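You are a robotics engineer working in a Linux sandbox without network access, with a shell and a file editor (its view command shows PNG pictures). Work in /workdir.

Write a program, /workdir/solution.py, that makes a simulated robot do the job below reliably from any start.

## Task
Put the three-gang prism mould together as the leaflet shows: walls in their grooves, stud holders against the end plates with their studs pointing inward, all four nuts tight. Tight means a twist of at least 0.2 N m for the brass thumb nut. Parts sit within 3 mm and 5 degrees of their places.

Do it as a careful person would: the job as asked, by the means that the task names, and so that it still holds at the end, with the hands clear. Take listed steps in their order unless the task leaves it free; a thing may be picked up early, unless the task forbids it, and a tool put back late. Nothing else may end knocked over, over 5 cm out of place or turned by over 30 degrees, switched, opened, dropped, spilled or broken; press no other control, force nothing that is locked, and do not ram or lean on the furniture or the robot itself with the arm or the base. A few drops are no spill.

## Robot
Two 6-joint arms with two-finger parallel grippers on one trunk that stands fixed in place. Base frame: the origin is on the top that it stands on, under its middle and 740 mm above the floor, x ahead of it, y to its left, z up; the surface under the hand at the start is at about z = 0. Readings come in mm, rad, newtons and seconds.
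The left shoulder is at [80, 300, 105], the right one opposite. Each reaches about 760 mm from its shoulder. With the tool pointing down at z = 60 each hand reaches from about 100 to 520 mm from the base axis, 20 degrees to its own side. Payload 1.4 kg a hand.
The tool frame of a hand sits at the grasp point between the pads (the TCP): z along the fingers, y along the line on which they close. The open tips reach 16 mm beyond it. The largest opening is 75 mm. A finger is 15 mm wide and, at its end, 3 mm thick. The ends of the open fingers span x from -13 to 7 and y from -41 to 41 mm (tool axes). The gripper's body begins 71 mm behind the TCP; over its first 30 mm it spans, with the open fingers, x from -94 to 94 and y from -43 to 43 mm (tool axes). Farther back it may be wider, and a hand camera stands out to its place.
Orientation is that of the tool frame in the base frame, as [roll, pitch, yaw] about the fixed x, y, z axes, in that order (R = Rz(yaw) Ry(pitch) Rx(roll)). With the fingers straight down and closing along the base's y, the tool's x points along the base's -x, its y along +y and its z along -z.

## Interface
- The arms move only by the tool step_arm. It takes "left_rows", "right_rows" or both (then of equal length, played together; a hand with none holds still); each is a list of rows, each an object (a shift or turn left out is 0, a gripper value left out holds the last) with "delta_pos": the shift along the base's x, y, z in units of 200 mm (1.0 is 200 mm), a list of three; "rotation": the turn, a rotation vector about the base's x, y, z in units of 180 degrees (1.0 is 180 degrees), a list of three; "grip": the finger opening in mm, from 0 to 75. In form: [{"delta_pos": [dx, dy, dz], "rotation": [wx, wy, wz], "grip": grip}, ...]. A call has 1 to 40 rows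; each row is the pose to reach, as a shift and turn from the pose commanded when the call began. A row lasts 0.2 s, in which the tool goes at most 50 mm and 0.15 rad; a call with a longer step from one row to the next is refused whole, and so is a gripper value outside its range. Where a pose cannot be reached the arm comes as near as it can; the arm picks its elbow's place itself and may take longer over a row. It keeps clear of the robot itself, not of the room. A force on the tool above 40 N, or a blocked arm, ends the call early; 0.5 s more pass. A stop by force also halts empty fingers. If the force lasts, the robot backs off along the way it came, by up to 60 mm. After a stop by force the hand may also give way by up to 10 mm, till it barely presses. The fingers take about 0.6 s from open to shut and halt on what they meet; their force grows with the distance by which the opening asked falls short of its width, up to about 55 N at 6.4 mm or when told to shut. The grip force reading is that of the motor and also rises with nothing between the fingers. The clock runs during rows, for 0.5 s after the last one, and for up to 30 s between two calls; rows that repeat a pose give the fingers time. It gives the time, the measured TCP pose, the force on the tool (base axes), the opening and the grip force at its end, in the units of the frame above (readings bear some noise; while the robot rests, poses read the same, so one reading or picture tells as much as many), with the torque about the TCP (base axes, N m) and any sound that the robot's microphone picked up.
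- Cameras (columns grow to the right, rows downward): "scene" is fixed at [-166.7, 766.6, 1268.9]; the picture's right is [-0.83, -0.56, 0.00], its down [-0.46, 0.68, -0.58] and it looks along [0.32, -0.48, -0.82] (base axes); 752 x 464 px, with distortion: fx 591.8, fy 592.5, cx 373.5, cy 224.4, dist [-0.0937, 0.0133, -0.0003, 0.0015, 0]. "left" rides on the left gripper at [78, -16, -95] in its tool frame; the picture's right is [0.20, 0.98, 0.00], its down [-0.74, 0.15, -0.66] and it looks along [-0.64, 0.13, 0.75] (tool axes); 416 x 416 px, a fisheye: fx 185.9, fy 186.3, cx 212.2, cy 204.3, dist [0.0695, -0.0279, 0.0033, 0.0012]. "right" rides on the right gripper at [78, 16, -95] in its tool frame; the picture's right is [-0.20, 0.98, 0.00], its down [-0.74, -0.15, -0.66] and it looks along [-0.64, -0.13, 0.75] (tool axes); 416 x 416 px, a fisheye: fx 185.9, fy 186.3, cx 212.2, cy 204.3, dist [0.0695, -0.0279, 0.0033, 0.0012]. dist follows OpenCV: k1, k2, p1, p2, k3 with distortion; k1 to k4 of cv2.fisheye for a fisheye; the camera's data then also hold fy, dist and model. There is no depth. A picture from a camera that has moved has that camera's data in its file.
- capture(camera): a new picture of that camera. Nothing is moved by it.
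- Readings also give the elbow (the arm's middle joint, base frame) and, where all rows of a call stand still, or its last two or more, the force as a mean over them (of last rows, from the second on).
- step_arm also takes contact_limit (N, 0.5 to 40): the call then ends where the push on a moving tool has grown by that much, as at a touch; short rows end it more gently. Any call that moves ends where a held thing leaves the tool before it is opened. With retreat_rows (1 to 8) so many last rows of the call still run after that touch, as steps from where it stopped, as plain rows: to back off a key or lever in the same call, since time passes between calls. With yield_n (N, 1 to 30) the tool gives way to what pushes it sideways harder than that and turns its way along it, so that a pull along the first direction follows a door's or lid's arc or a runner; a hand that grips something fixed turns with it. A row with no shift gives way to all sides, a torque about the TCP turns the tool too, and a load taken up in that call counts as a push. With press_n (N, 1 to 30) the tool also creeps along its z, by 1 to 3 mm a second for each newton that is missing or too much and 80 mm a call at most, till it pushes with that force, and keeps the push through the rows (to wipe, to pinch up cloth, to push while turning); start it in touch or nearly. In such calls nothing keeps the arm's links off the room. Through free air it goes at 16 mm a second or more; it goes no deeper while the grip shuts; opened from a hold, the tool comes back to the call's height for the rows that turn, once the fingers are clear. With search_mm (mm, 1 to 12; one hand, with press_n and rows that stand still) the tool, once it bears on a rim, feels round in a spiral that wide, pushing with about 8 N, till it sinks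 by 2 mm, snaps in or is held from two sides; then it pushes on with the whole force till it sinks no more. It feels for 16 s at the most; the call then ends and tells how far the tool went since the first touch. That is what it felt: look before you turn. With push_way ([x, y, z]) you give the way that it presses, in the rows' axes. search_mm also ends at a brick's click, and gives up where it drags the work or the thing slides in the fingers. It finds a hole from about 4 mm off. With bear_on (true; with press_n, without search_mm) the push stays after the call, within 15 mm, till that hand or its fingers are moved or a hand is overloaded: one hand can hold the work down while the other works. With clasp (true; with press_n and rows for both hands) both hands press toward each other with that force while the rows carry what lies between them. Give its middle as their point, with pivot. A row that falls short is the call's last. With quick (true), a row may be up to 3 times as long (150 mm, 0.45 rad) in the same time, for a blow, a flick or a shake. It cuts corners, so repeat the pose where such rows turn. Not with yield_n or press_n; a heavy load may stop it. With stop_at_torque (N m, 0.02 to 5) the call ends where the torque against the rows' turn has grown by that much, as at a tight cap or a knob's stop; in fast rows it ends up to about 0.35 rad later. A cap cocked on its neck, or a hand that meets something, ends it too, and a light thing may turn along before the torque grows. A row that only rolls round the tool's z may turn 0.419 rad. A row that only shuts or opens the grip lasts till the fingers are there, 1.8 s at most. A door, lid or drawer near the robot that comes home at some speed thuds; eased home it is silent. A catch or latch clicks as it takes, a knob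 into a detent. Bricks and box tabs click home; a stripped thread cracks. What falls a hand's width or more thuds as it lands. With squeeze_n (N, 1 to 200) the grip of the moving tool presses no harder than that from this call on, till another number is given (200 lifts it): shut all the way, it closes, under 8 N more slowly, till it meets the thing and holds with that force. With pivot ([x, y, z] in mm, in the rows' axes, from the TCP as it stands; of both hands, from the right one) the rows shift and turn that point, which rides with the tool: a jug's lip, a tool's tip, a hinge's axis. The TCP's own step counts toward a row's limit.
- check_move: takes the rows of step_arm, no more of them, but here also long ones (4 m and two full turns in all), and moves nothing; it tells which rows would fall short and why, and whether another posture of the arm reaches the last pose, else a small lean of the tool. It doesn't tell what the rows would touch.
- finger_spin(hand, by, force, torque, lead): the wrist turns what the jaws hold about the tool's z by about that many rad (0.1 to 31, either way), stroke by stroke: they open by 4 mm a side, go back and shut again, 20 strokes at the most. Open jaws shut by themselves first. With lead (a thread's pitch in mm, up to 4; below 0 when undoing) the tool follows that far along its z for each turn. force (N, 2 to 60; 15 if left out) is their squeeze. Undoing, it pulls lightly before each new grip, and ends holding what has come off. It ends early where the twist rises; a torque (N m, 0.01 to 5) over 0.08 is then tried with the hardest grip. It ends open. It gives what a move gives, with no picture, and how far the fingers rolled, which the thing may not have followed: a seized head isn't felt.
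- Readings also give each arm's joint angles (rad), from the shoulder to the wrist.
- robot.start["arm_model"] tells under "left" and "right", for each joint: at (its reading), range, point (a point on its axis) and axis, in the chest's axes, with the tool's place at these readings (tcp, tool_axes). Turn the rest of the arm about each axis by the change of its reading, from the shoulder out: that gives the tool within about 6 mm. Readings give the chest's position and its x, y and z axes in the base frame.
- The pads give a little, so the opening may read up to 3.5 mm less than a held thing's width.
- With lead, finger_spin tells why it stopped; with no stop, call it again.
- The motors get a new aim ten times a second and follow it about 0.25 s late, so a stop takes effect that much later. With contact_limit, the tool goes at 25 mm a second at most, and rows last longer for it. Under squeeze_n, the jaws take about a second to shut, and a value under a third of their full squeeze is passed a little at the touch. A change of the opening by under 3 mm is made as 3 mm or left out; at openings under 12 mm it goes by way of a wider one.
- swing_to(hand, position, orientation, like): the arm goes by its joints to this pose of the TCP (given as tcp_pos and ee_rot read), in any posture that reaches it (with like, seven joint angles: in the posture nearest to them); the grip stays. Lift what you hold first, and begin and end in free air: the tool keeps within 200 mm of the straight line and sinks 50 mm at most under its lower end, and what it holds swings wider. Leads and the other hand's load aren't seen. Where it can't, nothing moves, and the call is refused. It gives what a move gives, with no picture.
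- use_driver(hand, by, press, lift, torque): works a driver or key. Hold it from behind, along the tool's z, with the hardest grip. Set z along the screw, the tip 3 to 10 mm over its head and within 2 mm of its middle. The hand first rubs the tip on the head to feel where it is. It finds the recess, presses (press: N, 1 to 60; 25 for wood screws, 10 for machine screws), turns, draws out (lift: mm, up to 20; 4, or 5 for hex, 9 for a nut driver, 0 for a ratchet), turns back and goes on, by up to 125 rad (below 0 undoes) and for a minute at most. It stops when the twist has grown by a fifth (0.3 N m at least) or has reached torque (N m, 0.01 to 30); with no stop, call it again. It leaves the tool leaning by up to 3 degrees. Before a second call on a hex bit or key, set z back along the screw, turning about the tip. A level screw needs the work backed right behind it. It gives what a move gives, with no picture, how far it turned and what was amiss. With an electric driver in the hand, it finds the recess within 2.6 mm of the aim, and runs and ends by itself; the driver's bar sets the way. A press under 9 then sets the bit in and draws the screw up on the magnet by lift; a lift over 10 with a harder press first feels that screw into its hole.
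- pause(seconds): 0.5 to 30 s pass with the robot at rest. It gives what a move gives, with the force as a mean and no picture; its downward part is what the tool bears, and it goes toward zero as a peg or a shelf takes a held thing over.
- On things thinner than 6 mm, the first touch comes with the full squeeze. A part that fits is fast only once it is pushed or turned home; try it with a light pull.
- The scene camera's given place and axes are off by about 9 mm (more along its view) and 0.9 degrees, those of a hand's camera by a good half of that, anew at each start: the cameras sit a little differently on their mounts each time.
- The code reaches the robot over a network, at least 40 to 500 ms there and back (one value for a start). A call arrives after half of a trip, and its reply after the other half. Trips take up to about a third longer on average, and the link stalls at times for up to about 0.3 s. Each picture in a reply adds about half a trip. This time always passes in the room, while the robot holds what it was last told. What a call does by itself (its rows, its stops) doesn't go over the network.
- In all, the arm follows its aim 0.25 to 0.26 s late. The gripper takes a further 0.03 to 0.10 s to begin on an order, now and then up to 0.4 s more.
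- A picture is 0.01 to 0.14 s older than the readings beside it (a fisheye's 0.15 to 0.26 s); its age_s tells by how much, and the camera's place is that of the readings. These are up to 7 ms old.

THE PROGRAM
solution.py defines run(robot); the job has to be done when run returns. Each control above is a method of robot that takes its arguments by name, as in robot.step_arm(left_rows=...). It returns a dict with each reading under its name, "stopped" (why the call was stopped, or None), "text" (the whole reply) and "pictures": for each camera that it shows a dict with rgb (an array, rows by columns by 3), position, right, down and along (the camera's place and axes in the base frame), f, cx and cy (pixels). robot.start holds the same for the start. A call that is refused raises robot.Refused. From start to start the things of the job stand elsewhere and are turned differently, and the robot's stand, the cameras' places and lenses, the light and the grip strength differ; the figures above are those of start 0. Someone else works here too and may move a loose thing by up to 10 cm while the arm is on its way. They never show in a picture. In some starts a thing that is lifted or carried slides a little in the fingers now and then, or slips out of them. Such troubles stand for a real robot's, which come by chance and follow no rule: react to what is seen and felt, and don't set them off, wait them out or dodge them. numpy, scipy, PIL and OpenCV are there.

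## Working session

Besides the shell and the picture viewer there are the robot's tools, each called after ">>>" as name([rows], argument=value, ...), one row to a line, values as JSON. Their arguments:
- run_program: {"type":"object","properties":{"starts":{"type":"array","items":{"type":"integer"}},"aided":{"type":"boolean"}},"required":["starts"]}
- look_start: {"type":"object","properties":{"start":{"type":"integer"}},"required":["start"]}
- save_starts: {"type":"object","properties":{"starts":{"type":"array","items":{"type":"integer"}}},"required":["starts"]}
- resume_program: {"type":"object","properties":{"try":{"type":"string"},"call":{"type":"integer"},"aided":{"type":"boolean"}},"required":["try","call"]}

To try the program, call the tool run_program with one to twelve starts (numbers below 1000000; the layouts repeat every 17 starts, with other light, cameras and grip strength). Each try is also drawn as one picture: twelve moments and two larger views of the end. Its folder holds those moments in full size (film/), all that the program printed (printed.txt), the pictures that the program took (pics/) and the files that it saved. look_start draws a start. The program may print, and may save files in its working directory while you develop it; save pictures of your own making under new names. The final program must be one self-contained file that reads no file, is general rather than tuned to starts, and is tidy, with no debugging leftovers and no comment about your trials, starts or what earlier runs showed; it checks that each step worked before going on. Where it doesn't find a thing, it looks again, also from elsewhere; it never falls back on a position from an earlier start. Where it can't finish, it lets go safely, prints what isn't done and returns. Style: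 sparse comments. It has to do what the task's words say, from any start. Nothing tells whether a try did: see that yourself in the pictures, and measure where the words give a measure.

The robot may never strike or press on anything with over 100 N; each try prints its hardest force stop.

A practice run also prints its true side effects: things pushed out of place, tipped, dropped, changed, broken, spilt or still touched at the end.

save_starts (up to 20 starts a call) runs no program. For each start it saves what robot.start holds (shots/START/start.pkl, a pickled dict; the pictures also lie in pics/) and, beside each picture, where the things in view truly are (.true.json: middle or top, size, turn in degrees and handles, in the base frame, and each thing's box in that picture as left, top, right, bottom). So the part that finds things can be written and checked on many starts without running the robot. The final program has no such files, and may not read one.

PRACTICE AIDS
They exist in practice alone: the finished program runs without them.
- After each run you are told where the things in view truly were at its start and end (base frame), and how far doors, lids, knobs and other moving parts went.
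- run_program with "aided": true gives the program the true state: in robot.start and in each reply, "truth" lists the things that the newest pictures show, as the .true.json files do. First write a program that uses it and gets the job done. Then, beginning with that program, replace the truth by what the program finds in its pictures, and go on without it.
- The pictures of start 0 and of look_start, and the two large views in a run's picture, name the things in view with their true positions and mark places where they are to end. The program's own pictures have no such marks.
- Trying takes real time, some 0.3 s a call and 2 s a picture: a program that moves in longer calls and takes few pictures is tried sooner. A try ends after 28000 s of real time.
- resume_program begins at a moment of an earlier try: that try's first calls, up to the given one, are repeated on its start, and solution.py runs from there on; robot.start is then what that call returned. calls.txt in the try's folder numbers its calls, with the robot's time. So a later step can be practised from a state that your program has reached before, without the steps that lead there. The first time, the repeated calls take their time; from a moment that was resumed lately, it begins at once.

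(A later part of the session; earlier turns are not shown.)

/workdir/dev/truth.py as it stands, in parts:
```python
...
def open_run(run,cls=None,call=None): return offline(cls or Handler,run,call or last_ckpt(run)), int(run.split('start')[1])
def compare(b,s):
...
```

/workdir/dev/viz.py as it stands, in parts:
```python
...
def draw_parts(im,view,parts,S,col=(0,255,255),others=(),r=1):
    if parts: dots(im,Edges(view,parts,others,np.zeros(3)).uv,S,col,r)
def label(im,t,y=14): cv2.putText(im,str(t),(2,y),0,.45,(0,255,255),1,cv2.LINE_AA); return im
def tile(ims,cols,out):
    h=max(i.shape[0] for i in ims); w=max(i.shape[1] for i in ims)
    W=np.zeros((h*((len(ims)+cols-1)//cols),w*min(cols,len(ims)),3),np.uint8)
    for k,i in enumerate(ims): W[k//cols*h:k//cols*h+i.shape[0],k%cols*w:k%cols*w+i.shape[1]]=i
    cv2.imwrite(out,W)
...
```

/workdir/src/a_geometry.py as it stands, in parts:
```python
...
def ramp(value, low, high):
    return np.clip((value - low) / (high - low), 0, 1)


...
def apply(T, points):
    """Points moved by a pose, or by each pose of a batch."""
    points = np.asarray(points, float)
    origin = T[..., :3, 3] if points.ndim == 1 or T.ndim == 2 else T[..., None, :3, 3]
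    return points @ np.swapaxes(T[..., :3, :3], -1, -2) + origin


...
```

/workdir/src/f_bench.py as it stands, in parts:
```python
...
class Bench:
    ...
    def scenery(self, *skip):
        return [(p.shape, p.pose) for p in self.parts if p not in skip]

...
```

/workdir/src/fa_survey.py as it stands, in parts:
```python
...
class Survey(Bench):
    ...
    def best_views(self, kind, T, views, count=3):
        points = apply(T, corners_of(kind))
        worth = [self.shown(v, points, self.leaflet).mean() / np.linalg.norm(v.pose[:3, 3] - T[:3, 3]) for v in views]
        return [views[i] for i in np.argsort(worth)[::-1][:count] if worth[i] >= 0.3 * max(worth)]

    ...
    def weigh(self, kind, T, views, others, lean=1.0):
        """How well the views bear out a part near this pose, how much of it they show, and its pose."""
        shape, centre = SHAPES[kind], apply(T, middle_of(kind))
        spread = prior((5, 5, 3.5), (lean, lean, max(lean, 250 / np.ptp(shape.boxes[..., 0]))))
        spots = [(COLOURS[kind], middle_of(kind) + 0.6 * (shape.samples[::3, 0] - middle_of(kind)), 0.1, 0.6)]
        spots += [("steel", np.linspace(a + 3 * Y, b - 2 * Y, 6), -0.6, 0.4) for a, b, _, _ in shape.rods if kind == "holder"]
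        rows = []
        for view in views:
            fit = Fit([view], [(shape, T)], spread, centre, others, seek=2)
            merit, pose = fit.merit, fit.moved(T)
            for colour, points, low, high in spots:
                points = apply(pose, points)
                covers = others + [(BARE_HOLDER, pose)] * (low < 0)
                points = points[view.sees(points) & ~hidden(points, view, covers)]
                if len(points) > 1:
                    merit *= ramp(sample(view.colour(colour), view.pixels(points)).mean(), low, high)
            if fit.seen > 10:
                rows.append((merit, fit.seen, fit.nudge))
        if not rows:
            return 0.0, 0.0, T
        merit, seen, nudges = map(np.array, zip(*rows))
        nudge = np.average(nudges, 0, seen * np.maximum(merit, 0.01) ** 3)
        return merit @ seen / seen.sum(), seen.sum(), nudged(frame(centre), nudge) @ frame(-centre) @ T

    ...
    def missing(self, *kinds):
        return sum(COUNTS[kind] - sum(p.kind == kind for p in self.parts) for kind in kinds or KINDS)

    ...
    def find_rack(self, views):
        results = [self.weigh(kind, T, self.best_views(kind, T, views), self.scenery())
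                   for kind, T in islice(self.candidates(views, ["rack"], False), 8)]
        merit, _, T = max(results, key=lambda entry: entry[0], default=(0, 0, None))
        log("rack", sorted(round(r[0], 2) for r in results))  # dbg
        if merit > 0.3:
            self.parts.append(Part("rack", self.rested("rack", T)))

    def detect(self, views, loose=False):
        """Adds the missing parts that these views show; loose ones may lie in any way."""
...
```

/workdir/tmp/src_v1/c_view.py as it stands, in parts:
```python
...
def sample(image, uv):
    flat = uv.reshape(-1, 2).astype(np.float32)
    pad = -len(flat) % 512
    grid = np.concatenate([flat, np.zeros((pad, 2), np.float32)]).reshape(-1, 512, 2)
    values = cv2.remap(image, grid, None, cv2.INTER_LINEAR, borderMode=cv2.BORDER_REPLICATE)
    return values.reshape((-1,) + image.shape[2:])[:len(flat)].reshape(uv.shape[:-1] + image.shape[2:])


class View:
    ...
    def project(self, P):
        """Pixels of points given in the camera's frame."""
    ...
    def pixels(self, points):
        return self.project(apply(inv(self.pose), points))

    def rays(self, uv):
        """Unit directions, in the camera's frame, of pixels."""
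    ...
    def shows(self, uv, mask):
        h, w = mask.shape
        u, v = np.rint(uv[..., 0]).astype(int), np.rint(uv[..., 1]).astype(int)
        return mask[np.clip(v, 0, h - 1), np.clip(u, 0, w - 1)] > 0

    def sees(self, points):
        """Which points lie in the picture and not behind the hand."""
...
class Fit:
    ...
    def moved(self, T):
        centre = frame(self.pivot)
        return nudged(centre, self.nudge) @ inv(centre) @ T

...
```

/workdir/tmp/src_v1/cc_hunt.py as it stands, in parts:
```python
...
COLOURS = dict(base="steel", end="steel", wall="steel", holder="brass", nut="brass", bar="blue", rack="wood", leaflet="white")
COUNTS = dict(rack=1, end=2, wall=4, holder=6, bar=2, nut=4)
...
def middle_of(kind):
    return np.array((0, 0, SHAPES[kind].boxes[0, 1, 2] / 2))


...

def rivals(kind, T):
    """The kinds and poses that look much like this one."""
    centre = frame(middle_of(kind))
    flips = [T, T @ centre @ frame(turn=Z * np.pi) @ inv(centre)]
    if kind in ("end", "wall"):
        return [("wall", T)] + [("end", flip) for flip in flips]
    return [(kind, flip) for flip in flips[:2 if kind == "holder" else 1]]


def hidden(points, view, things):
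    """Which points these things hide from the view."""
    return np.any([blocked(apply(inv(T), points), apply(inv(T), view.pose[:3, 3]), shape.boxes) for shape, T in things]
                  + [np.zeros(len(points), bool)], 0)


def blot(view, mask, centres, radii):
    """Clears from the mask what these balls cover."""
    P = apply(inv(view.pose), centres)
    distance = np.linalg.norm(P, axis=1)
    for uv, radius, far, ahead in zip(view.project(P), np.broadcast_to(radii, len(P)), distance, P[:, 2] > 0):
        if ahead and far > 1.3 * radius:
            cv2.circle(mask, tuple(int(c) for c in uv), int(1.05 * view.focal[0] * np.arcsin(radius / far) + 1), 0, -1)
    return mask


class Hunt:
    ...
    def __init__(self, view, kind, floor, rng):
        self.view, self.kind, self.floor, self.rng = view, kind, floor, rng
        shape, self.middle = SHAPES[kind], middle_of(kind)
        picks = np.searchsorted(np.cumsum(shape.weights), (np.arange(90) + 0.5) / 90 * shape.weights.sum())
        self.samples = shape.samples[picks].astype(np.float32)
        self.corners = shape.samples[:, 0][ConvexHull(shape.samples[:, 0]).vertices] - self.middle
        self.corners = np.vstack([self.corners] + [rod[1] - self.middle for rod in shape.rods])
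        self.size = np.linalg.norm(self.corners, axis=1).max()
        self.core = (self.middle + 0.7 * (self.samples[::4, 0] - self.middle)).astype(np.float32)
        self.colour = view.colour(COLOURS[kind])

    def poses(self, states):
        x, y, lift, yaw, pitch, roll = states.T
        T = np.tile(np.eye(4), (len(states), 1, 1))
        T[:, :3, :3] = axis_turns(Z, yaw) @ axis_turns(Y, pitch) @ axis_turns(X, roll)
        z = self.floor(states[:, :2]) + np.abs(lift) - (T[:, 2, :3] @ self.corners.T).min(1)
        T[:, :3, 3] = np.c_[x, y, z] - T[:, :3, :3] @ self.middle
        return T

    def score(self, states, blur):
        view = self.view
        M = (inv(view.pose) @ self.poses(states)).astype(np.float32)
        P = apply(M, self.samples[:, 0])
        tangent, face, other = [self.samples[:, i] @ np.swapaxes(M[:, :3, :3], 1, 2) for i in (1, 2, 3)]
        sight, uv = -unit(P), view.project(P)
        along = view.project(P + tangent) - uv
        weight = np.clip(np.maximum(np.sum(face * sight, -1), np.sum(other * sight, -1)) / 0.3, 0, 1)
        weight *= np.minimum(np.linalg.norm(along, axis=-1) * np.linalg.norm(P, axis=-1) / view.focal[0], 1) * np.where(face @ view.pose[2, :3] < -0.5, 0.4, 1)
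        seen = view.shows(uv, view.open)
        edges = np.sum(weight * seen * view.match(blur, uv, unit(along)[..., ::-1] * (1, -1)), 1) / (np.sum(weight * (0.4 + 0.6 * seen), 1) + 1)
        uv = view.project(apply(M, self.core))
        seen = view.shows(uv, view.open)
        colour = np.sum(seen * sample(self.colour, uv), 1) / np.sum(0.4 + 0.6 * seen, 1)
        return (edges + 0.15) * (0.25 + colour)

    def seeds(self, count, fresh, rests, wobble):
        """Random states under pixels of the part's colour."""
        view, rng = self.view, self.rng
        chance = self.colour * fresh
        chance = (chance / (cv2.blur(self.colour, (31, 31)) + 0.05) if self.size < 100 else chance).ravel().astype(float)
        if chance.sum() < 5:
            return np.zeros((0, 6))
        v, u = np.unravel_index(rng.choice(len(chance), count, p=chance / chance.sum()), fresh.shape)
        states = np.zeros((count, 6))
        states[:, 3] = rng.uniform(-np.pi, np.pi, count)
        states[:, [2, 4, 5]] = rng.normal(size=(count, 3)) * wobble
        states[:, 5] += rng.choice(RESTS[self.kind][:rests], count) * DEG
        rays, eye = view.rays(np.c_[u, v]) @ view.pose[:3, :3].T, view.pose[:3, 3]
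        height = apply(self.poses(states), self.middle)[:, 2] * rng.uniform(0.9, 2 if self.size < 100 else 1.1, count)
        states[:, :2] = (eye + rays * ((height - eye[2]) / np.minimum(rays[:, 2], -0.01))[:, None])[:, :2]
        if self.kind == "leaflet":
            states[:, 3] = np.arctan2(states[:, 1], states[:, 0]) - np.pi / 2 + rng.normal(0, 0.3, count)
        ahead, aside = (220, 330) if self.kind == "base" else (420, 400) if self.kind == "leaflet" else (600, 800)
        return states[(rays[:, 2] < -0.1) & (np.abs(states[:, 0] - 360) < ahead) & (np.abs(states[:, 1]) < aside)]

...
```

View /workdir/tmp/a.png

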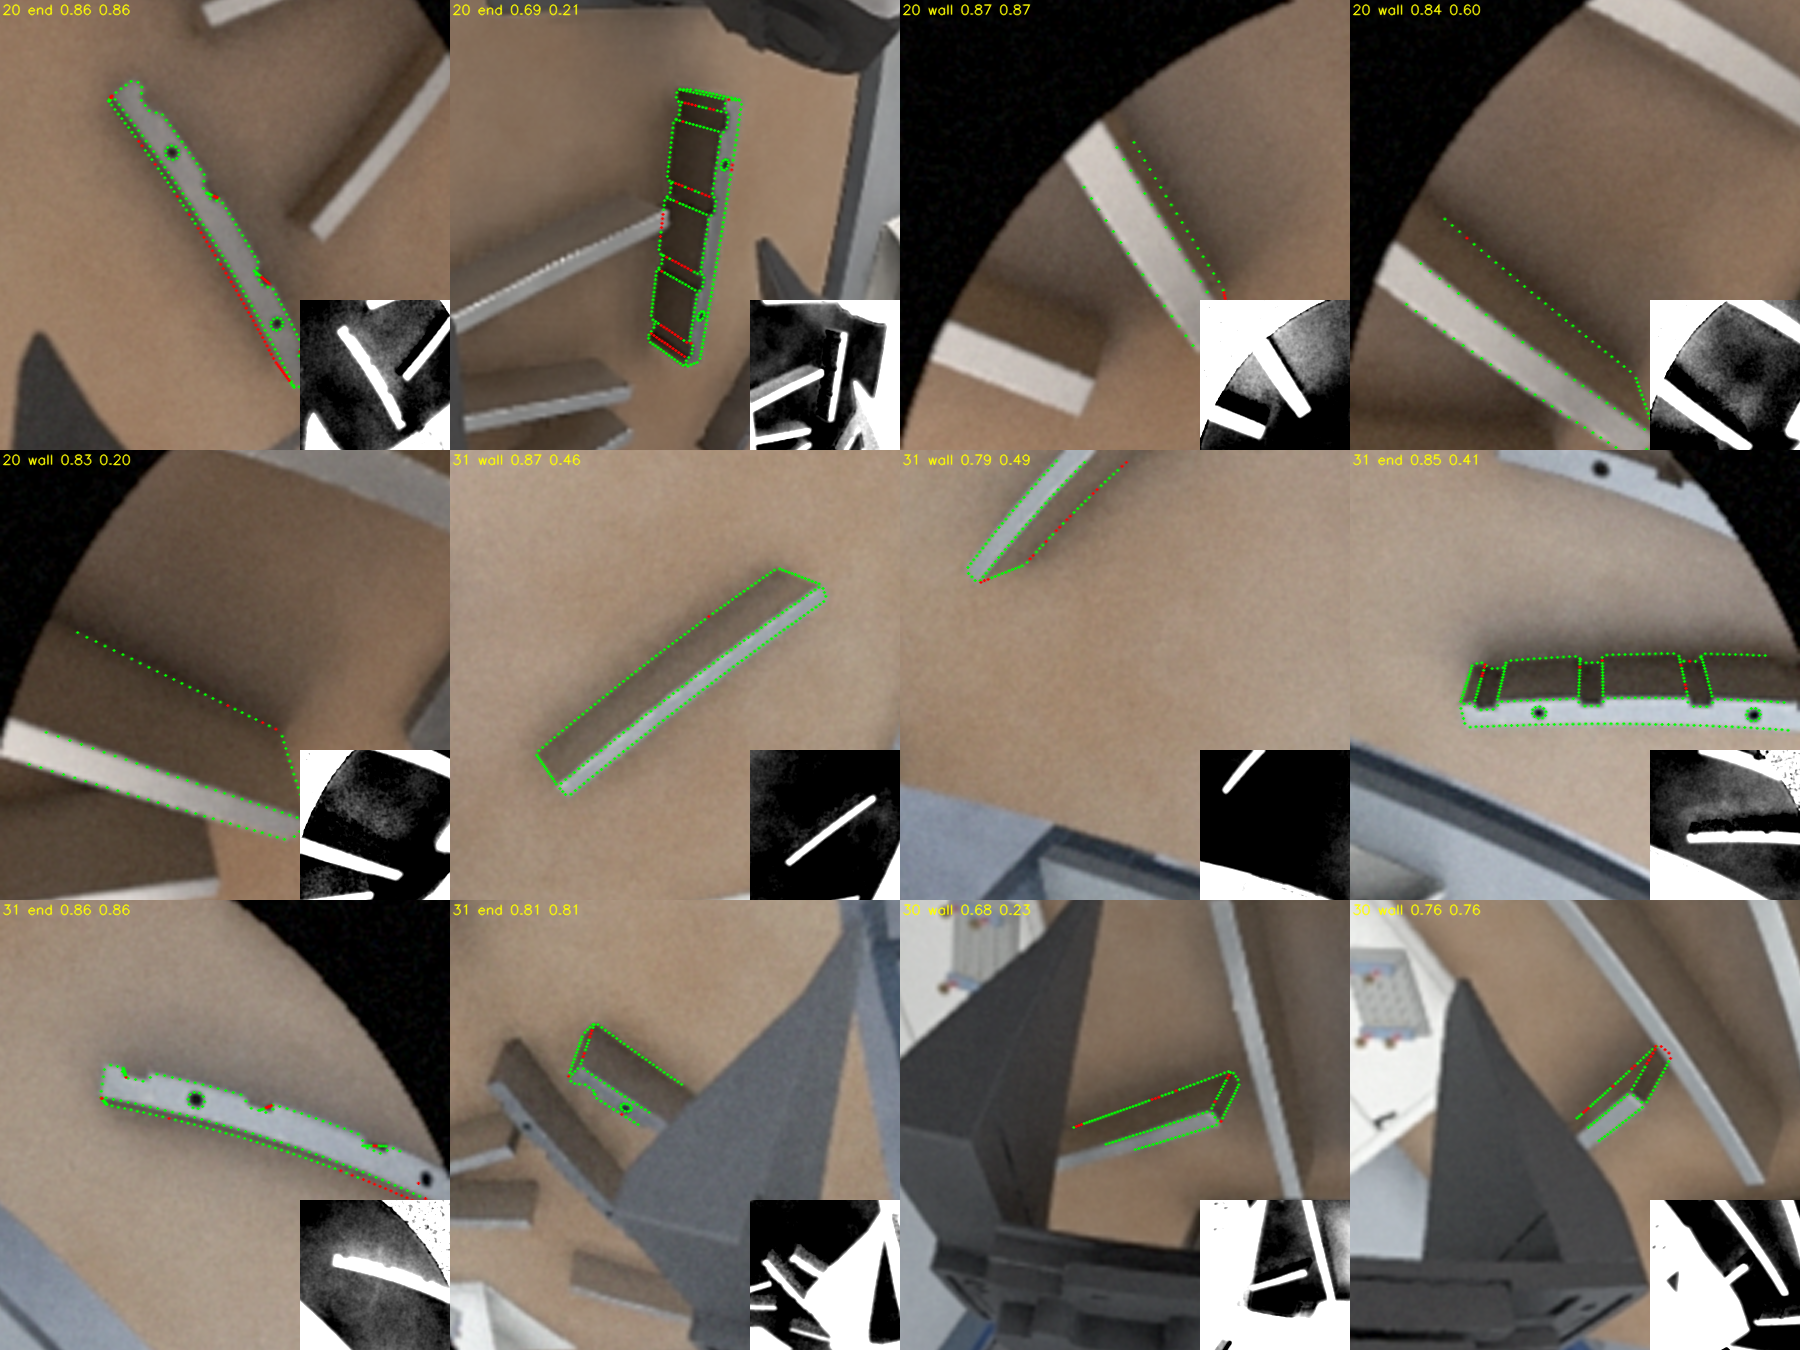

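```bash
cd /workdir && python3 - <<'E'
def sub(path, a, b):
    s=open(path).read(); assert s.count(a)==1,(path,a,s.count(a)); open(path,'w').write(s.replace(a,b))
sub('src/cc_hunt.py','''def rivals(kind, T):''','''def tinted(kind, T):
    """For a batch of poses, points that show the part's own colour: steel mirrors the table on all but its upper face."""
    shape, middle = SHAPES[kind], middle_of(kind)
    points = 0.65 * (shape.samples[np.linspace(0, len(shape.samples) - 1, 24).astype(int), 0] - middle)
    if kind in ("end", "wall"):
        up = T[..., None, 2, :3]
        points = np.where(np.abs(up) == np.abs(up).max(-1, keepdims=True), np.sign(up) * (90, 5, HEIGHT / 2), points * (1.3, 0.5, 1))
    return apply(T, middle + points)


def rivals(kind, T):''')
sub('src/cc_hunt.py','''        self.core = (self.middle + 0.7 * (self.samples[::4, 0] - self.middle)).astype(np.float32)
        self.colour = view.colour(COLOURS[kind])
''','''        self.colour = view.colour(COLOURS[kind])
''')
sub('src/cc_hunt.py','''        M = (inv(view.pose) @ self.poses(states)).astype(np.float32)
''','''        T = self.poses(states)
        M = (inv(view.pose) @ T).astype(np.float32)
''')
sub('src/cc_hunt.py','''        uv = view.project(apply(M, self.core))
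        seen = view.shows(uv, view.open)
        colour = np.sum(seen * sample(self.colour, uv), 1) / np.sum(0.4 + 0.6 * seen, 1)
''','''        uv = view.pixels(tinted(self.kind, T))
        seen = view.shows(uv, view.open)
        colour = np.sum(seen * sample(cv2.GaussianBlur(self.colour, (0, 0), blur / 2), uv), 1) / np.sum(0.4 + 0.6 * seen, 1)
''')
sub('src/cc_hunt.py','''        height = apply(self.poses(states), self.middle)[:, 2] * rng.uniform(0.9, 2 if self.size < 100 else 1.1, count)
        states[:, :2] = (eye + rays * ((height - eye[2]) / np.minimum(rays[:, 2], -0.01))[:, None])[:, :2]
''','''        under = lambda z: (eye + rays * ((z - eye[2]) / np.minimum(rays[:, 2], -0.01))[:, None])[:, :2]
        states[:, :2] = under(20)
        height = tinted(self.kind, self.poses(states))[np.arange(count), rng.integers(0, 24, count), 2]
        states[:, :2] = under(height if self.size < 100 else apply(self.poses(states), self.middle)[:, 2])
''')
sub('src/fa_survey.py','''        spots = [(COLOURS[kind], middle_of(kind) + 0.6 * (shape.samples[::3, 0] - middle_of(kind)), 0.1, 0.6)]
        spots += [("steel", np.linspace(a + 3 * Y, b - 2 * Y, 6), -0.6, 0.4) for a, b, _, _ in shape.rods if kind == "holder"]
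        rows = []
        for view in views:
            fit = Fit([view], [(shape, T)], spread, centre, others, seek=2)
            merit, pose = fit.merit, fit.moved(T)
            for colour, points, low, high in spots:
                points = apply(pose, points)
                covers = others + [(BARE_HOLDER, pose)] * (low < 0)
                points = points[view.sees(points) & ~hidden(points, view, covers)]
                if len(points) > 1:
                    merit *= ramp(sample(view.colour(colour), view.pixels(points)).mean(), low, high)
            if fit.seen > 10:
''','''        rows = []
        for view in views:
            fit = Fit([view], [(shape, T)], spread, centre, others, seek=2)
            pose = fit.moved(T)
            merit = fit.merit * ramp(share(view, COLOURS[kind], tinted(kind, pose), others), 0.1, 0.6)
            if kind == "holder":
                stud = apply(pose, np.linspace((0, 8, 19.5), (0, 16, 19.5), 6))
                merit *= ramp(share(view, "steel", stud, others + [(BARE_HOLDER, pose)]), -0.6, 0.4)
            if fit.seen > 10:
''')
sub('src/cc_hunt.py','''def blot(view''','''def share(view, material, points, covers):
    """How far those of the points that are in sight show this material."""
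    points = points[view.sees(points) & ~hidden(points, view, covers)]
    return sample(view.colour(material), view.pixels(points)).mean() if len(points) > 1 else 1.0


def blot(view''')
E
cat > tmp/t3.py <<'E'
exec(open('/workdir/dev/phys.py').read()); exec(open('/workdir/dev/truth.py').read())
ims=[]
for run in sys.argv[2:]:
    b,s=open_run(run); t=time.time(); views=[v for v in b.views if v.fisheye]
    b.parts=[p for p in b.parts if p.kind in('base','leaflet')]
    log=lambda *a: None
    b.find_rack(views); b.detect(views); print(run,time.time()-t); 
    if b.missing(): b.detect(views,True); print(time.time()-t)
    compare(b,s); n=len(b.parts); old=dict(COUNTS)
    # false-positive probe: ask for more parts than there are
    for k in KINDS: COUNTS[k]+=3
    b.detect(views); m=len(b.parts); b.detect(views[-8:],True); COUNTS.update(old)
    for i,p in enumerate(b.parts[n:]):
        vs=b.best_views(p.kind,p.pose,views); w=b.weigh(p.kind,p.pose,vs,b.scenery(p),4); print('FP',n+i>=m,p.kind,p.pose[:3,3].round(),apply(inv(b.fixtures[1][1]),p.pose[:3,3]).round(),round(w[0],2),round(w[1]),len(vs))
        v=vs[0]; im=up(v.rgb,1); draw_parts(im,v,[(p.shape,p.pose)],1,(0,0,255),r=.5); ims.append(label(im,'%s %s %.2f'%(run[-2:],p.kind,w[0])))
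if ims: tile(ims[:8],4,sys.argv[1])
E
python3 tmp/t3.py tmp/a.png 028_start29 028_start20 & python3 tmp/t3.py tmp/b.png 028_start31 027_start30 > tmp/o2; wait; cat tmp/o2
```

```text
028_start29 28.23269557952881
wa 1/-0 | nut?(234,-20) | nut?(223,-80) | wa 6/-0 | wa 1/0 | nut?(118,-70) | wa 1/0 | ba 2/1 | nu 4/0 | ba 1/-0 | ho 1/-0 | ho 1/0 | en 7/-0 | ho 1/0 | ho 1/-1 tilt[ 0.16 -0.    0.99] | en 9/-0 | ho 1/-0 | ho 6/-1
missing {} []
FP False wall [453. 595.   0.] [-632. -160.    0.] 0.72 80 1
FP False wall [293. 593.   0.] [-628. -320.    0.] 0.58 111 2
FP True wall [475. 565.  15.] [-603. -137.   15.] 0.02 83 1
FP True end [331. -70.  44.] [  35. -273.   44.] 0.37 399 3
028_start20 33.65554237365723
38.127673864364624
nut?(226,-103) | nu 3/-0 | nut?(254,-208) | nu 4/-0 | ho 5/-1 | wa 4/-0 | ho 7/-2 | ho 1/-1 | ho 8/-0 | wa 4/-1 | wa 2/-0 | ba 11/-0 | en 6/-0 | wa 3/-0 | ho 10/-1 | bar?(199,-572) | en 6/0 | ho 17/179 tilt[ 0. -1. -0.]
missing {} []
FP False wall [ 623. -276.    0.] [224.   1.   0.] 0.6 138 3
FP True wall [150. 552.  25.] [-599. -479.   25.] 0.63 146 2
FP True wall [307. 560.   5.] [-609. -323.    5.] 0.7 165 3
FP True end [ 429. -116.   67.] [  67. -194.   67.] 0.14 271 3
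028_start31 27.086483240127563
nu 0/0 | nut?(165,-62) | wa 0/-1 | nut?(150,-115) | nut?(144,-189) | wa 1/0 | wa 2/-0 | ba 8/-1 | ho 8/-0 | ho 2/-1 | wa 1/-1 | ho 0/0 | ho 6/0 | en 1/-1 | ho 2/-0 | ba 9/-1 | ho 2/1 | en 5/-0
missing {} []
FP False end [622.  94.   0.] [-227.   33.    0.] 0.78 36 3
FP True end [222. -60.  27.] [ -88. -372.   27.] 0.25 414 3
027_start30 34.29228115081787
nut?(160,72) | nut?(211,66) | nut?(185,-131) | wa 1/-0 | wa 2/0 | wa 1/0 | ba 3/0 | en 2/-0 | wa 1/-1 | ba 4/1 | nu 2/-0 | ho 3/-1 | ho 3/1 | ho 2/1 | ho 3/0 | ho 4/-0 | en 2/-0 | ho 2/-0
missing {} []
FP True wall [114. 577.  22.] [-548. -463.   22.] 0.62 125 2
FP True nut [217.  43.  20.] [ -16. -346.   20.] 0.6 86 3
FP True wall [ 66. 597.  18.] [-566. -511.   18.] 0.52 80 2
FP True wall [285. 574.  23.] [-549. -292.   23.] 0.49 206 3
FP True end [-134. -535.   49.] [ 570. -682.   49.] 0.57 90 2
FP True end [ 225. -568.   60.] [ 594. -321.   60.] 0.56 156 3
FP True end [ -33. -472.   56.] [ 504. -582.   56.] 0.63 77 1
```

View /workdir/tmp/a.png

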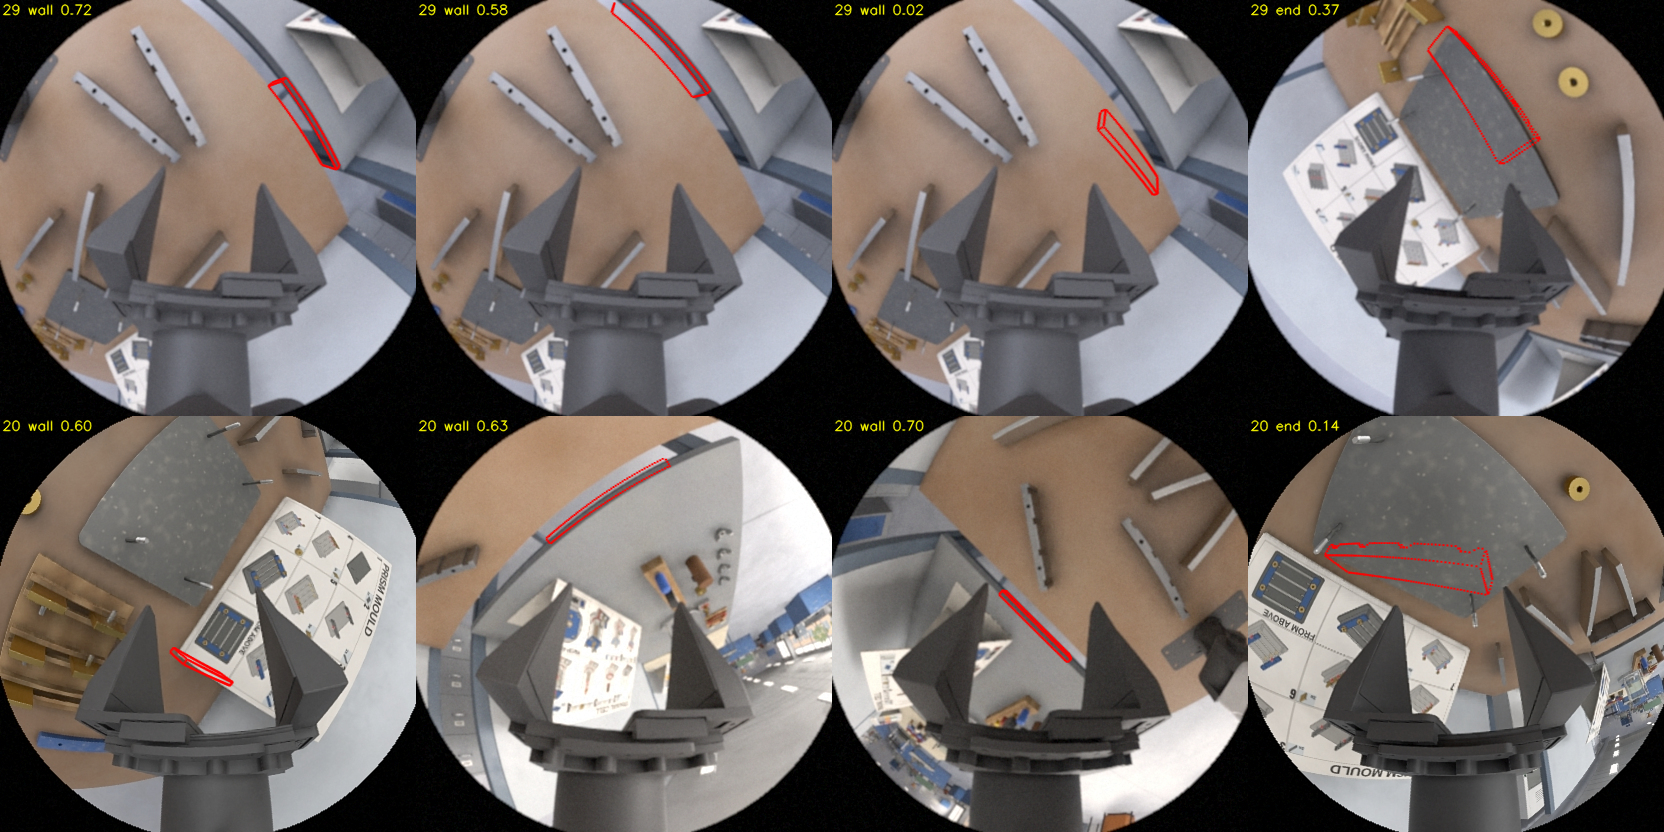

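```bash
cd /workdir; wc -l src/*.py dev/*.py; cat src/a_geometry.py src/b_shapes.py
```

```text
   168 src/a_geometry.py
   179 src/b_shapes.py
   301 src/c_view.py
   149 src/cc_hunt.py
   176 src/d_arm.py
   118 src/e_plan.py
   219 src/f_bench.py
   287 src/fa_survey.py
   196 src/g_handle.py
    44 dev/exp.py
    26 dev/geo0.py
    84 dev/hooks.py
     6 dev/load.py
    33 dev/phys.py
    14 dev/pre.py
    13 dev/sheet.py
    22 dev/truth.py
    40 dev/viz.py
  2075 total
from itertools import islice, product

import cv2
import numpy as np
from scipy.spatial import ConvexHull, cKDTree
from scipy.spatial.transform import Rotation

X, Y, Z = np.eye(3)
DEG = np.pi / 180


# ---------------------------------------------------------------- geometry

def unit(v):
    return v / (np.linalg.norm(v, axis=-1, keepdims=True) + 1e-12)


def ramp(value, low, high):
    return np.clip((value - low) / (high - low), 0, 1)


def rot(vec):
    return Rotation.from_rotvec(vec).as_matrix()


def rotvec(R):
    return Rotation.from_matrix(R).as_rotvec()


def frame(pos=(0, 0, 0), turn=(0, 0, 0)):
    """A 4x4 pose from a position and a rotation vector or matrix."""
    T = np.eye(4)
    T[:3, :3] = turn if np.ndim(turn) == 2 else rot(np.array(turn, float))
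    T[:3, 3] = pos
    return T


def flat_pose(x, y, z, yaw):
    return frame((x, y, z), Z * yaw)


def inv(T):
    return frame(-T[:3, :3].T @ T[:3, 3], T[:3, :3].T)


def apply(T, points):
    """Points moved by a pose, or by each pose of a batch."""
    points = np.asarray(points, float)
    origin = T[..., :3, 3] if points.ndim == 1 or T.ndim == 2 else T[..., None, :3, 3]
    return points @ np.swapaxes(T[..., :3, :3], -1, -2) + origin


def shifted(T, d):
    T = np.array(T)
    T[..., :3, 3] += d
    return T


def turned(T, point, vec):
    """T turned about a point."""
    return frame(point, vec) @ frame(-np.asarray(point, float)) @ T


def nudged(T, d):
    """T shifted by d[:3] and turned about its own origin by d[3:], in the outer axes."""
    return frame(T[:3, 3] + d[:3], rot(d[3:]) @ T[:3, :3])


def gap(A, B):
    """The nudge that takes A to B."""
    return np.r_[B[:3, 3] - A[:3, 3], rotvec(B[:3, :3] @ A[:3, :3].T)]


def blend(A, B, t):
    return nudged(A, gap(A, B) * t)


def yaw_of(T):
    return np.arctan2(T[1, 0], T[0, 0])


def wrap(a, period=2 * np.pi):
    return (a + period / 2) % period - period / 2


def turn_angle(a, b, axis):
    """The angle about the axis that takes a towards b."""
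    a = a - (a @ axis)[..., None] * axis
    b = b - (b @ axis)[..., None] * axis
    return np.arctan2(np.cross(a, b) @ axis, np.sum(a * b, -1))


def axis_turns(axis, angles):
    K = np.cross(np.eye(3), axis)
    a = np.asarray(angles)[..., None, None]
    return np.eye(3) + np.sin(a) * K + (1 - np.cos(a)) * (K @ K)


class Chain:
    """Kinematics of one arm: a turntable, three parallel pitch joints, a yaw and a roll joint."""

    def __init__(self, model, chest):
        self.used = [i for i, a in enumerate(model["axis"]) if np.any(a)]
        pick = lambda key: np.array(model[key], float)[self.used]
        self.at, self.range = pick("at"), pick("range")
        self.axis = unit(pick("axis")) @ chest[:3, :3].T
        self.point = apply(chest, pick("point"))
        u, _, vt = np.linalg.svd(np.array(model["tool_axes"]).T)
        self.tool = chest @ frame(model["tcp"], u @ vt)
        a, p = self.axis, self.point
        self.wrist = p[5] + a[5] * ((p[4] - p[5]) @ a[5])
        self.straight = self.at[2] - turn_angle(p[2] - p[1], p[3] - p[2], a[1])

    def links(self, q):
        """The motion of each link from the model's posture; q may be a batch."""
        q = np.asarray(q, float)
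        T = np.broadcast_to(np.eye(4), q.shape[:-1] + (4, 4))
        out = []
        for j in range(6):
            S = np.zeros_like(T)
            S[..., :3, :3] = axis_turns(self.axis[j], q[..., j] - self.at[j])
            S[..., :3, 3] = self.point[j] - S[..., :3, :3] @ self.point[j]
            S[..., 3, 3] = 1
            T = T @ S
            out.append(T)
        return out

    def forward(self, q):
        return self.links(q)[-1] @ self.tool

    def joints(self, q):
        """Points on the joints' axes, and the axes."""
        links = self.links(q)
        points = [L[..., :3, :3] @ p + L[..., :3, 3] for L, p in zip(links, self.point)]
        axes = [L[..., :3, :3] @ a for L, a in zip(links, self.axis)]
        return np.stack(points, -2), np.stack(axes, -2)

    def jacobian(self, q):
        points, axes = self.joints(q)
        return np.vstack([np.cross(axes, self.forward(q)[:3, 3] - points).T, axes.T])

    def inverse(self, T):
        """Joint angles for a batch of poses, and the room left to full stretch (mm) and to the stops (rad)."""
        a, p = self.axis, self.point
        M = T @ inv(self.tool)
        R = M[..., :3, :3]
        wrist = R @ self.wrist + M[..., :3, 3]
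        d1 = turn_angle(self.wrist - p[0], wrist - p[0], a[0])
        back = axis_turns(a[0], -d1)
        R = back @ R
        wrist = (back @ (wrist - p[0])[..., None])[..., 0] + p[0]
        roll = R @ a[5]
        side = np.sign(np.cross(a[4], a[5]) @ a[1])
        d5 = side * (np.arcsin(np.clip(roll @ a[1], -1, 1)) - np.arcsin(a[5] @ a[1]))
        R5 = axis_turns(a[4], d5)
        pitch = turn_angle(R5 @ a[5], roll, a[1])
        Rp = axis_turns(a[1], pitch)
        d6 = turn_angle(a[4], np.swapaxes(Rp @ R5, -1, -2) @ R @ a[4], a[5])
        reach = wrist - Rp @ (self.wrist - p[3]) - p[1]
        upper, fore = p[2] - p[1], p[3] - p[2]
        l1, l2, r = np.linalg.norm(upper), np.linalg.norm(fore), np.linalg.norm(reach, axis=-1)
        bend0 = turn_angle(upper, fore, a[1])
        d3 = np.sign(bend0) * np.arccos(np.clip((r * r - l1 * l1 - l2 * l2) / (2 * l1 * l2), -1, 1)) - bend0
        d2 = turn_angle(upper + axis_turns(a[1], d3) @ fore, reach, a[1])
        q = self.at + np.stack([d1, d2, d3, pitch - d2 - d3, d5, d6], -1)
        middle = self.range.mean(1)
        q = middle + wrap(q - middle)
        return q, l1 + l2 - r, np.minimum(q - self.range[:, 0], self.range[:, 1] - q).min(-1)


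# ---------------------------------------------------------------- shapes of the parts (mm)

PLATE, HEIGHT, BAR = 10.0, 40.0, 10.0
STUD_X, STUD_Y, STUD_TOP = 95.0, 50.0, 68.0
GROOVES = (-75.0, -25.0, 25.0, 75.0)
BAYS = (-50.0, 0.0, 50.0)


class Shape:
    """Edge samples for fitting to pictures, and boxes that stand for the solid."""

    def __init__(self, spacing=3.0):
        self.spacing = spacing
        self.samples = np.zeros((0, 4, 3))
        self.tags = np.zeros(0, "U8")
        self.weights = np.zeros(0)
        self.rods = []
        self.boxes = np.zeros((0, 2, 3))

    def add(self, tag, weight, *columns):
        rows = np.stack(np.broadcast_arrays(*columns), 1).astype(float)
        self.weights = np.r_[self.weights, [weight] * len(rows)]
        self.samples = np.concatenate([self.samples, rows])
        self.tags = np.concatenate([self.tags, [tag] * len(rows)])

    def edge(self, a, b, face, other, tag):
        a, b = np.array(a, float), np.array(b, float)
        length = np.linalg.norm(b - a)
        n = max(1, int(round((length - 2) / self.spacing)))
        t = 0.5 + (np.arange(n) - (n - 1) / 2) * max(length - 2, 0) / n / length
        bevel = 0.15 * (face + other) * (tag != "finger")
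        self.add(tag, np.clip(np.sqrt(20 / n), 0.5, 2), a + t[:, None] * (b - a) - bevel, unit(b - a), face, other)

    def ring(self, centre, radius, face, tag, outward=True):
        n = max(10, int(2 * np.pi * radius / self.spacing))
        u = unit(np.cross(face, (0.3, 0.5, 0.7)))
        radial = axis_turns(face, np.arange(n) * 2 * np.pi / n) @ u
        self.add(tag, 1 if outward else 2, centre + radius * radial, np.cross(face, radial), face, radial if outward else face)

    def prism(self, outline, low, high):
        """An upright prism over a counter-clockwise outline."""
        corners = np.c_[np.array(outline, float), np.zeros(len(outline))]
        along = unit(np.roll(corners, -1, 0) - corners)
        sides = np.cross(along, Z)
        for i, a in enumerate(corners):
            b = corners[(i + 1) % len(corners)]
            self.edge(a + high * Z, b + high * Z, Z, sides[i], "top")
            self.edge(a + low * Z, b + low * Z, -Z, sides[i], "foot")
            if np.cross(along[i - 1], along[i])[2] > 0.9:
                self.edge(a + low * Z, a + high * Z, sides[i - 1], sides[i], "upright")

    def box(self, low, high):
        self.boxes = np.concatenate([self.boxes, [[low, high]]])

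    def block(self, x, y, low, high):
        self.prism([(-x, -y), (x, -y), (x, y), (-x, y)], low, high)
        self.box((-x, -y, low), (x, y, high))

    def rod(self, a, b, radius, tag="rod"):
        self.rods.append((np.array(a, float), np.array(b, float), radius, tag))

    def edges_from(self, eye):
        """Points, tangents, tags and weights of the edges that face an eye given in the shape's frame."""
        P, tangent, face, other = np.moveaxis(self.samples, 1, 0)
        sight = unit(eye - P)
        facing = np.maximum(np.sum(face * sight, 1), np.sum(other * sight, 1))
        weights = self.weights * np.clip(facing / 0.3, 0, 1) * np.where(self.tags == "foot", 0.6, 1)
        parts = [[column[facing > 0.05] for column in (P, tangent, self.tags, weights)]]
        for a, b, radius, tag in self.rods:
            axis = unit(b - a)
            out = (eye - a) - axis * ((eye - a) @ axis)
            c = radius / max(np.linalg.norm(out), radius * 1.001)
            n = max(2, int(np.linalg.norm(b - a) / self.spacing))
            line = a + ((np.arange(n) + 0.5) / n)[:, None] * (b - a)
            for s in (-1, 1):
                rim = radius * (c * unit(out) + s * np.sqrt(1 - c * c) * np.cross(axis, unit(out)))
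                parts.append((line + rim, np.tile(axis, (n, 1)), np.array([tag] * n), np.full(n, min(1, 1.5 * np.sqrt(1 - c * c)))))
        return [np.concatenate(column) for column in zip(*parts)]


def rounded(x, y, radius):
    return [((x - radius) * sx + radius * np.cos(a), (y - radius) * sy + radius * np.sin(a))
            for k, (sx, sy) in enumerate([(1, 1), (-1, 1), (-1, -1), (1, -1)])
            for a in (k + np.linspace(0, 1, 4)) * np.pi / 2]


def make_shapes():
    """Every long part lies along its x; a part's origin is the middle of its foot."""
    base = Shape(4.0)
    base.prism(rounded(125, 100, 8), 0, PLATE)
    base.box((-123, -98, 0), (123, 98, PLATE))
    for x in (-STUD_X, STUD_X):
        for y in (-STUD_Y, STUD_Y):
            base.rod((x, y, PLATE + 1), (x, y, STUD_TOP - 2), 3.0)
            base.box((x - 2, y - 2, PLATE), (x + 2, y + 2, STUD_TOP))

    end = Shape()
    notches = [c for g in GROOVES[::-1] for c in ((g + 5.5, 7), (g + 5.5, 3), (g - 5.5, 3), (g - 5.5, 7))]
    end.prism([(-88, -7), (88, -7), (88, 7)] + notches + [(-88, 7)], 0, HEIGHT)
    end.box((-88, -7, 0), (88, 3, HEIGHT))
    limits = [-88] + [g + s for g in GROOVES for s in (-5.5, 5.5)] + [88]
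    for a, b in zip(limits[::2], limits[1::2]):
        end.box((a, 2, 0), (b, 7, HEIGHT))

    bar = Shape()
    bar.block(88, 15, 0, BAR)
    for x in (-STUD_Y, STUD_Y):
        end.ring(np.array((x, 0, HEIGHT)), 3.3, Z, "hole", outward=False)
        bar.ring(np.array((x, 0, BAR)), 3.3, Z, "hole", outward=False)

    wall = Shape()
    wall.block(91.5, 5, 0, HEIGHT)

    holder = Shape(2.0)
    holder.block(19.5, 4, 0, 39)
    holder.rod((0, 5, 19.5), (0, 18, 19.5), 3.0)
    holder.box((-2, 4, 17.5), (2, 19, 21.5))

    nut = Shape(2.0)
    nut.ring(16 * Z, 13, Z, "top")
    nut.ring(0 * Z, 13, -Z, "foot")
    nut.ring(16 * Z, 3.2, Z, "hole", outward=False)
    nut.rod(Z, 15 * Z, 13, "upright")
    nut.box((-11.5, -5.5, 0), (11.5, 5.5, 16))
    nut.box((-5.5, -11.5, 0), (5.5, 11.5, 16))
    nut.box((-9, -9, 0), (9, 9, 16))

    rack = Shape(4.0)
    rack.block(64, 90, 0, 8)
    for slot in (-60, 0, 60):
        for y in (slot - 7.5, slot + 7.5):
            rack.prism([(-60, y - 3), (60, y - 3), (60, y + 3), (-60, y + 3)], 8, 16)
            rack.box((-60, y - 3, 8), (60, y + 3, 16))

    leaflet = Shape(10.0)
    leaflet.block(210, 150, -3, 0)
    leaflet.box((-210, -150, -90), (210, 150, 0))
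    leaflet.box((-210, -90, -175), (210, 30, 0))
    return dict(base=base, end=end, wall=wall, holder=holder, bar=bar, nut=nut, rack=rack, leaflet=leaflet)


SHAPES = make_shapes()
BARE_HOLDER = Shape()
BARE_HOLDER.box(*SHAPES["holder"].boxes[0])


def blocked(points, eye, boxes):
    """Which points the boxes hide from the eye."""
    d = (eye - points)[:, None]
    d = np.where(np.abs(d) < 1e-9, 1e-9, d)
    a = (boxes[:, 0] + 0.25 - points[:, None]) / d
    b = (boxes[:, 1] - 0.25 - points[:, None]) / d
    enter, leave = np.minimum(a, b).max(-1), np.maximum(a, b).min(-1)
    return ((enter < leave) & (leave > 0) & (enter < 1)).any(1)


# The hand, in the tool's frame. A finger's points are (x, thickness from its pad, z).
FINGER_OUTLINE = [(-46.6, 1.7, -30.6), (-16.8, 0, 4), (-5.1, 0, 16.4), (4.8, 0, 16.4),
                  (6.2, 2.1, 16.4), (6.2, 7.1, -11.3), (6.6, 23.1, -50.8)]
FINGER_HULLS = [[(x, t, z) for x, z, thick in levels for t in (0, thick)] for levels in (
    [(6.5, 16.5, 2.3), (-5.2, 16.5, 2.3), (-17, 4, 4), (6.5, -11.3, 7.3), (-30, -11.3, 6)],
    [(6.5, -11.3, 7.3), (-30, -11.3, 6), (7, -51, 25), (7, -72, 25), (-68, -58, 20), (-68, -72, 20)])]
RAIL = [(x, y, z) for x in (-94, 4) for y in (-45, 45) for z in (-58, -95)]


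def finger_points(points, side, opening):
    points = np.array(points, float)
    return np.c_[points[:, 0], side * (points[:, 1] + opening / 2), points[:, 2]]


def finger_shape(opening):
    shape = Shape(2.0)
    for side in (-1, 1):
        corners = finger_points(FINGER_OUTLINE, side, opening)
        for a, b in zip(corners, corners[1:]):
            shape.edge(a, b, X, X, "finger")
    return shape
```

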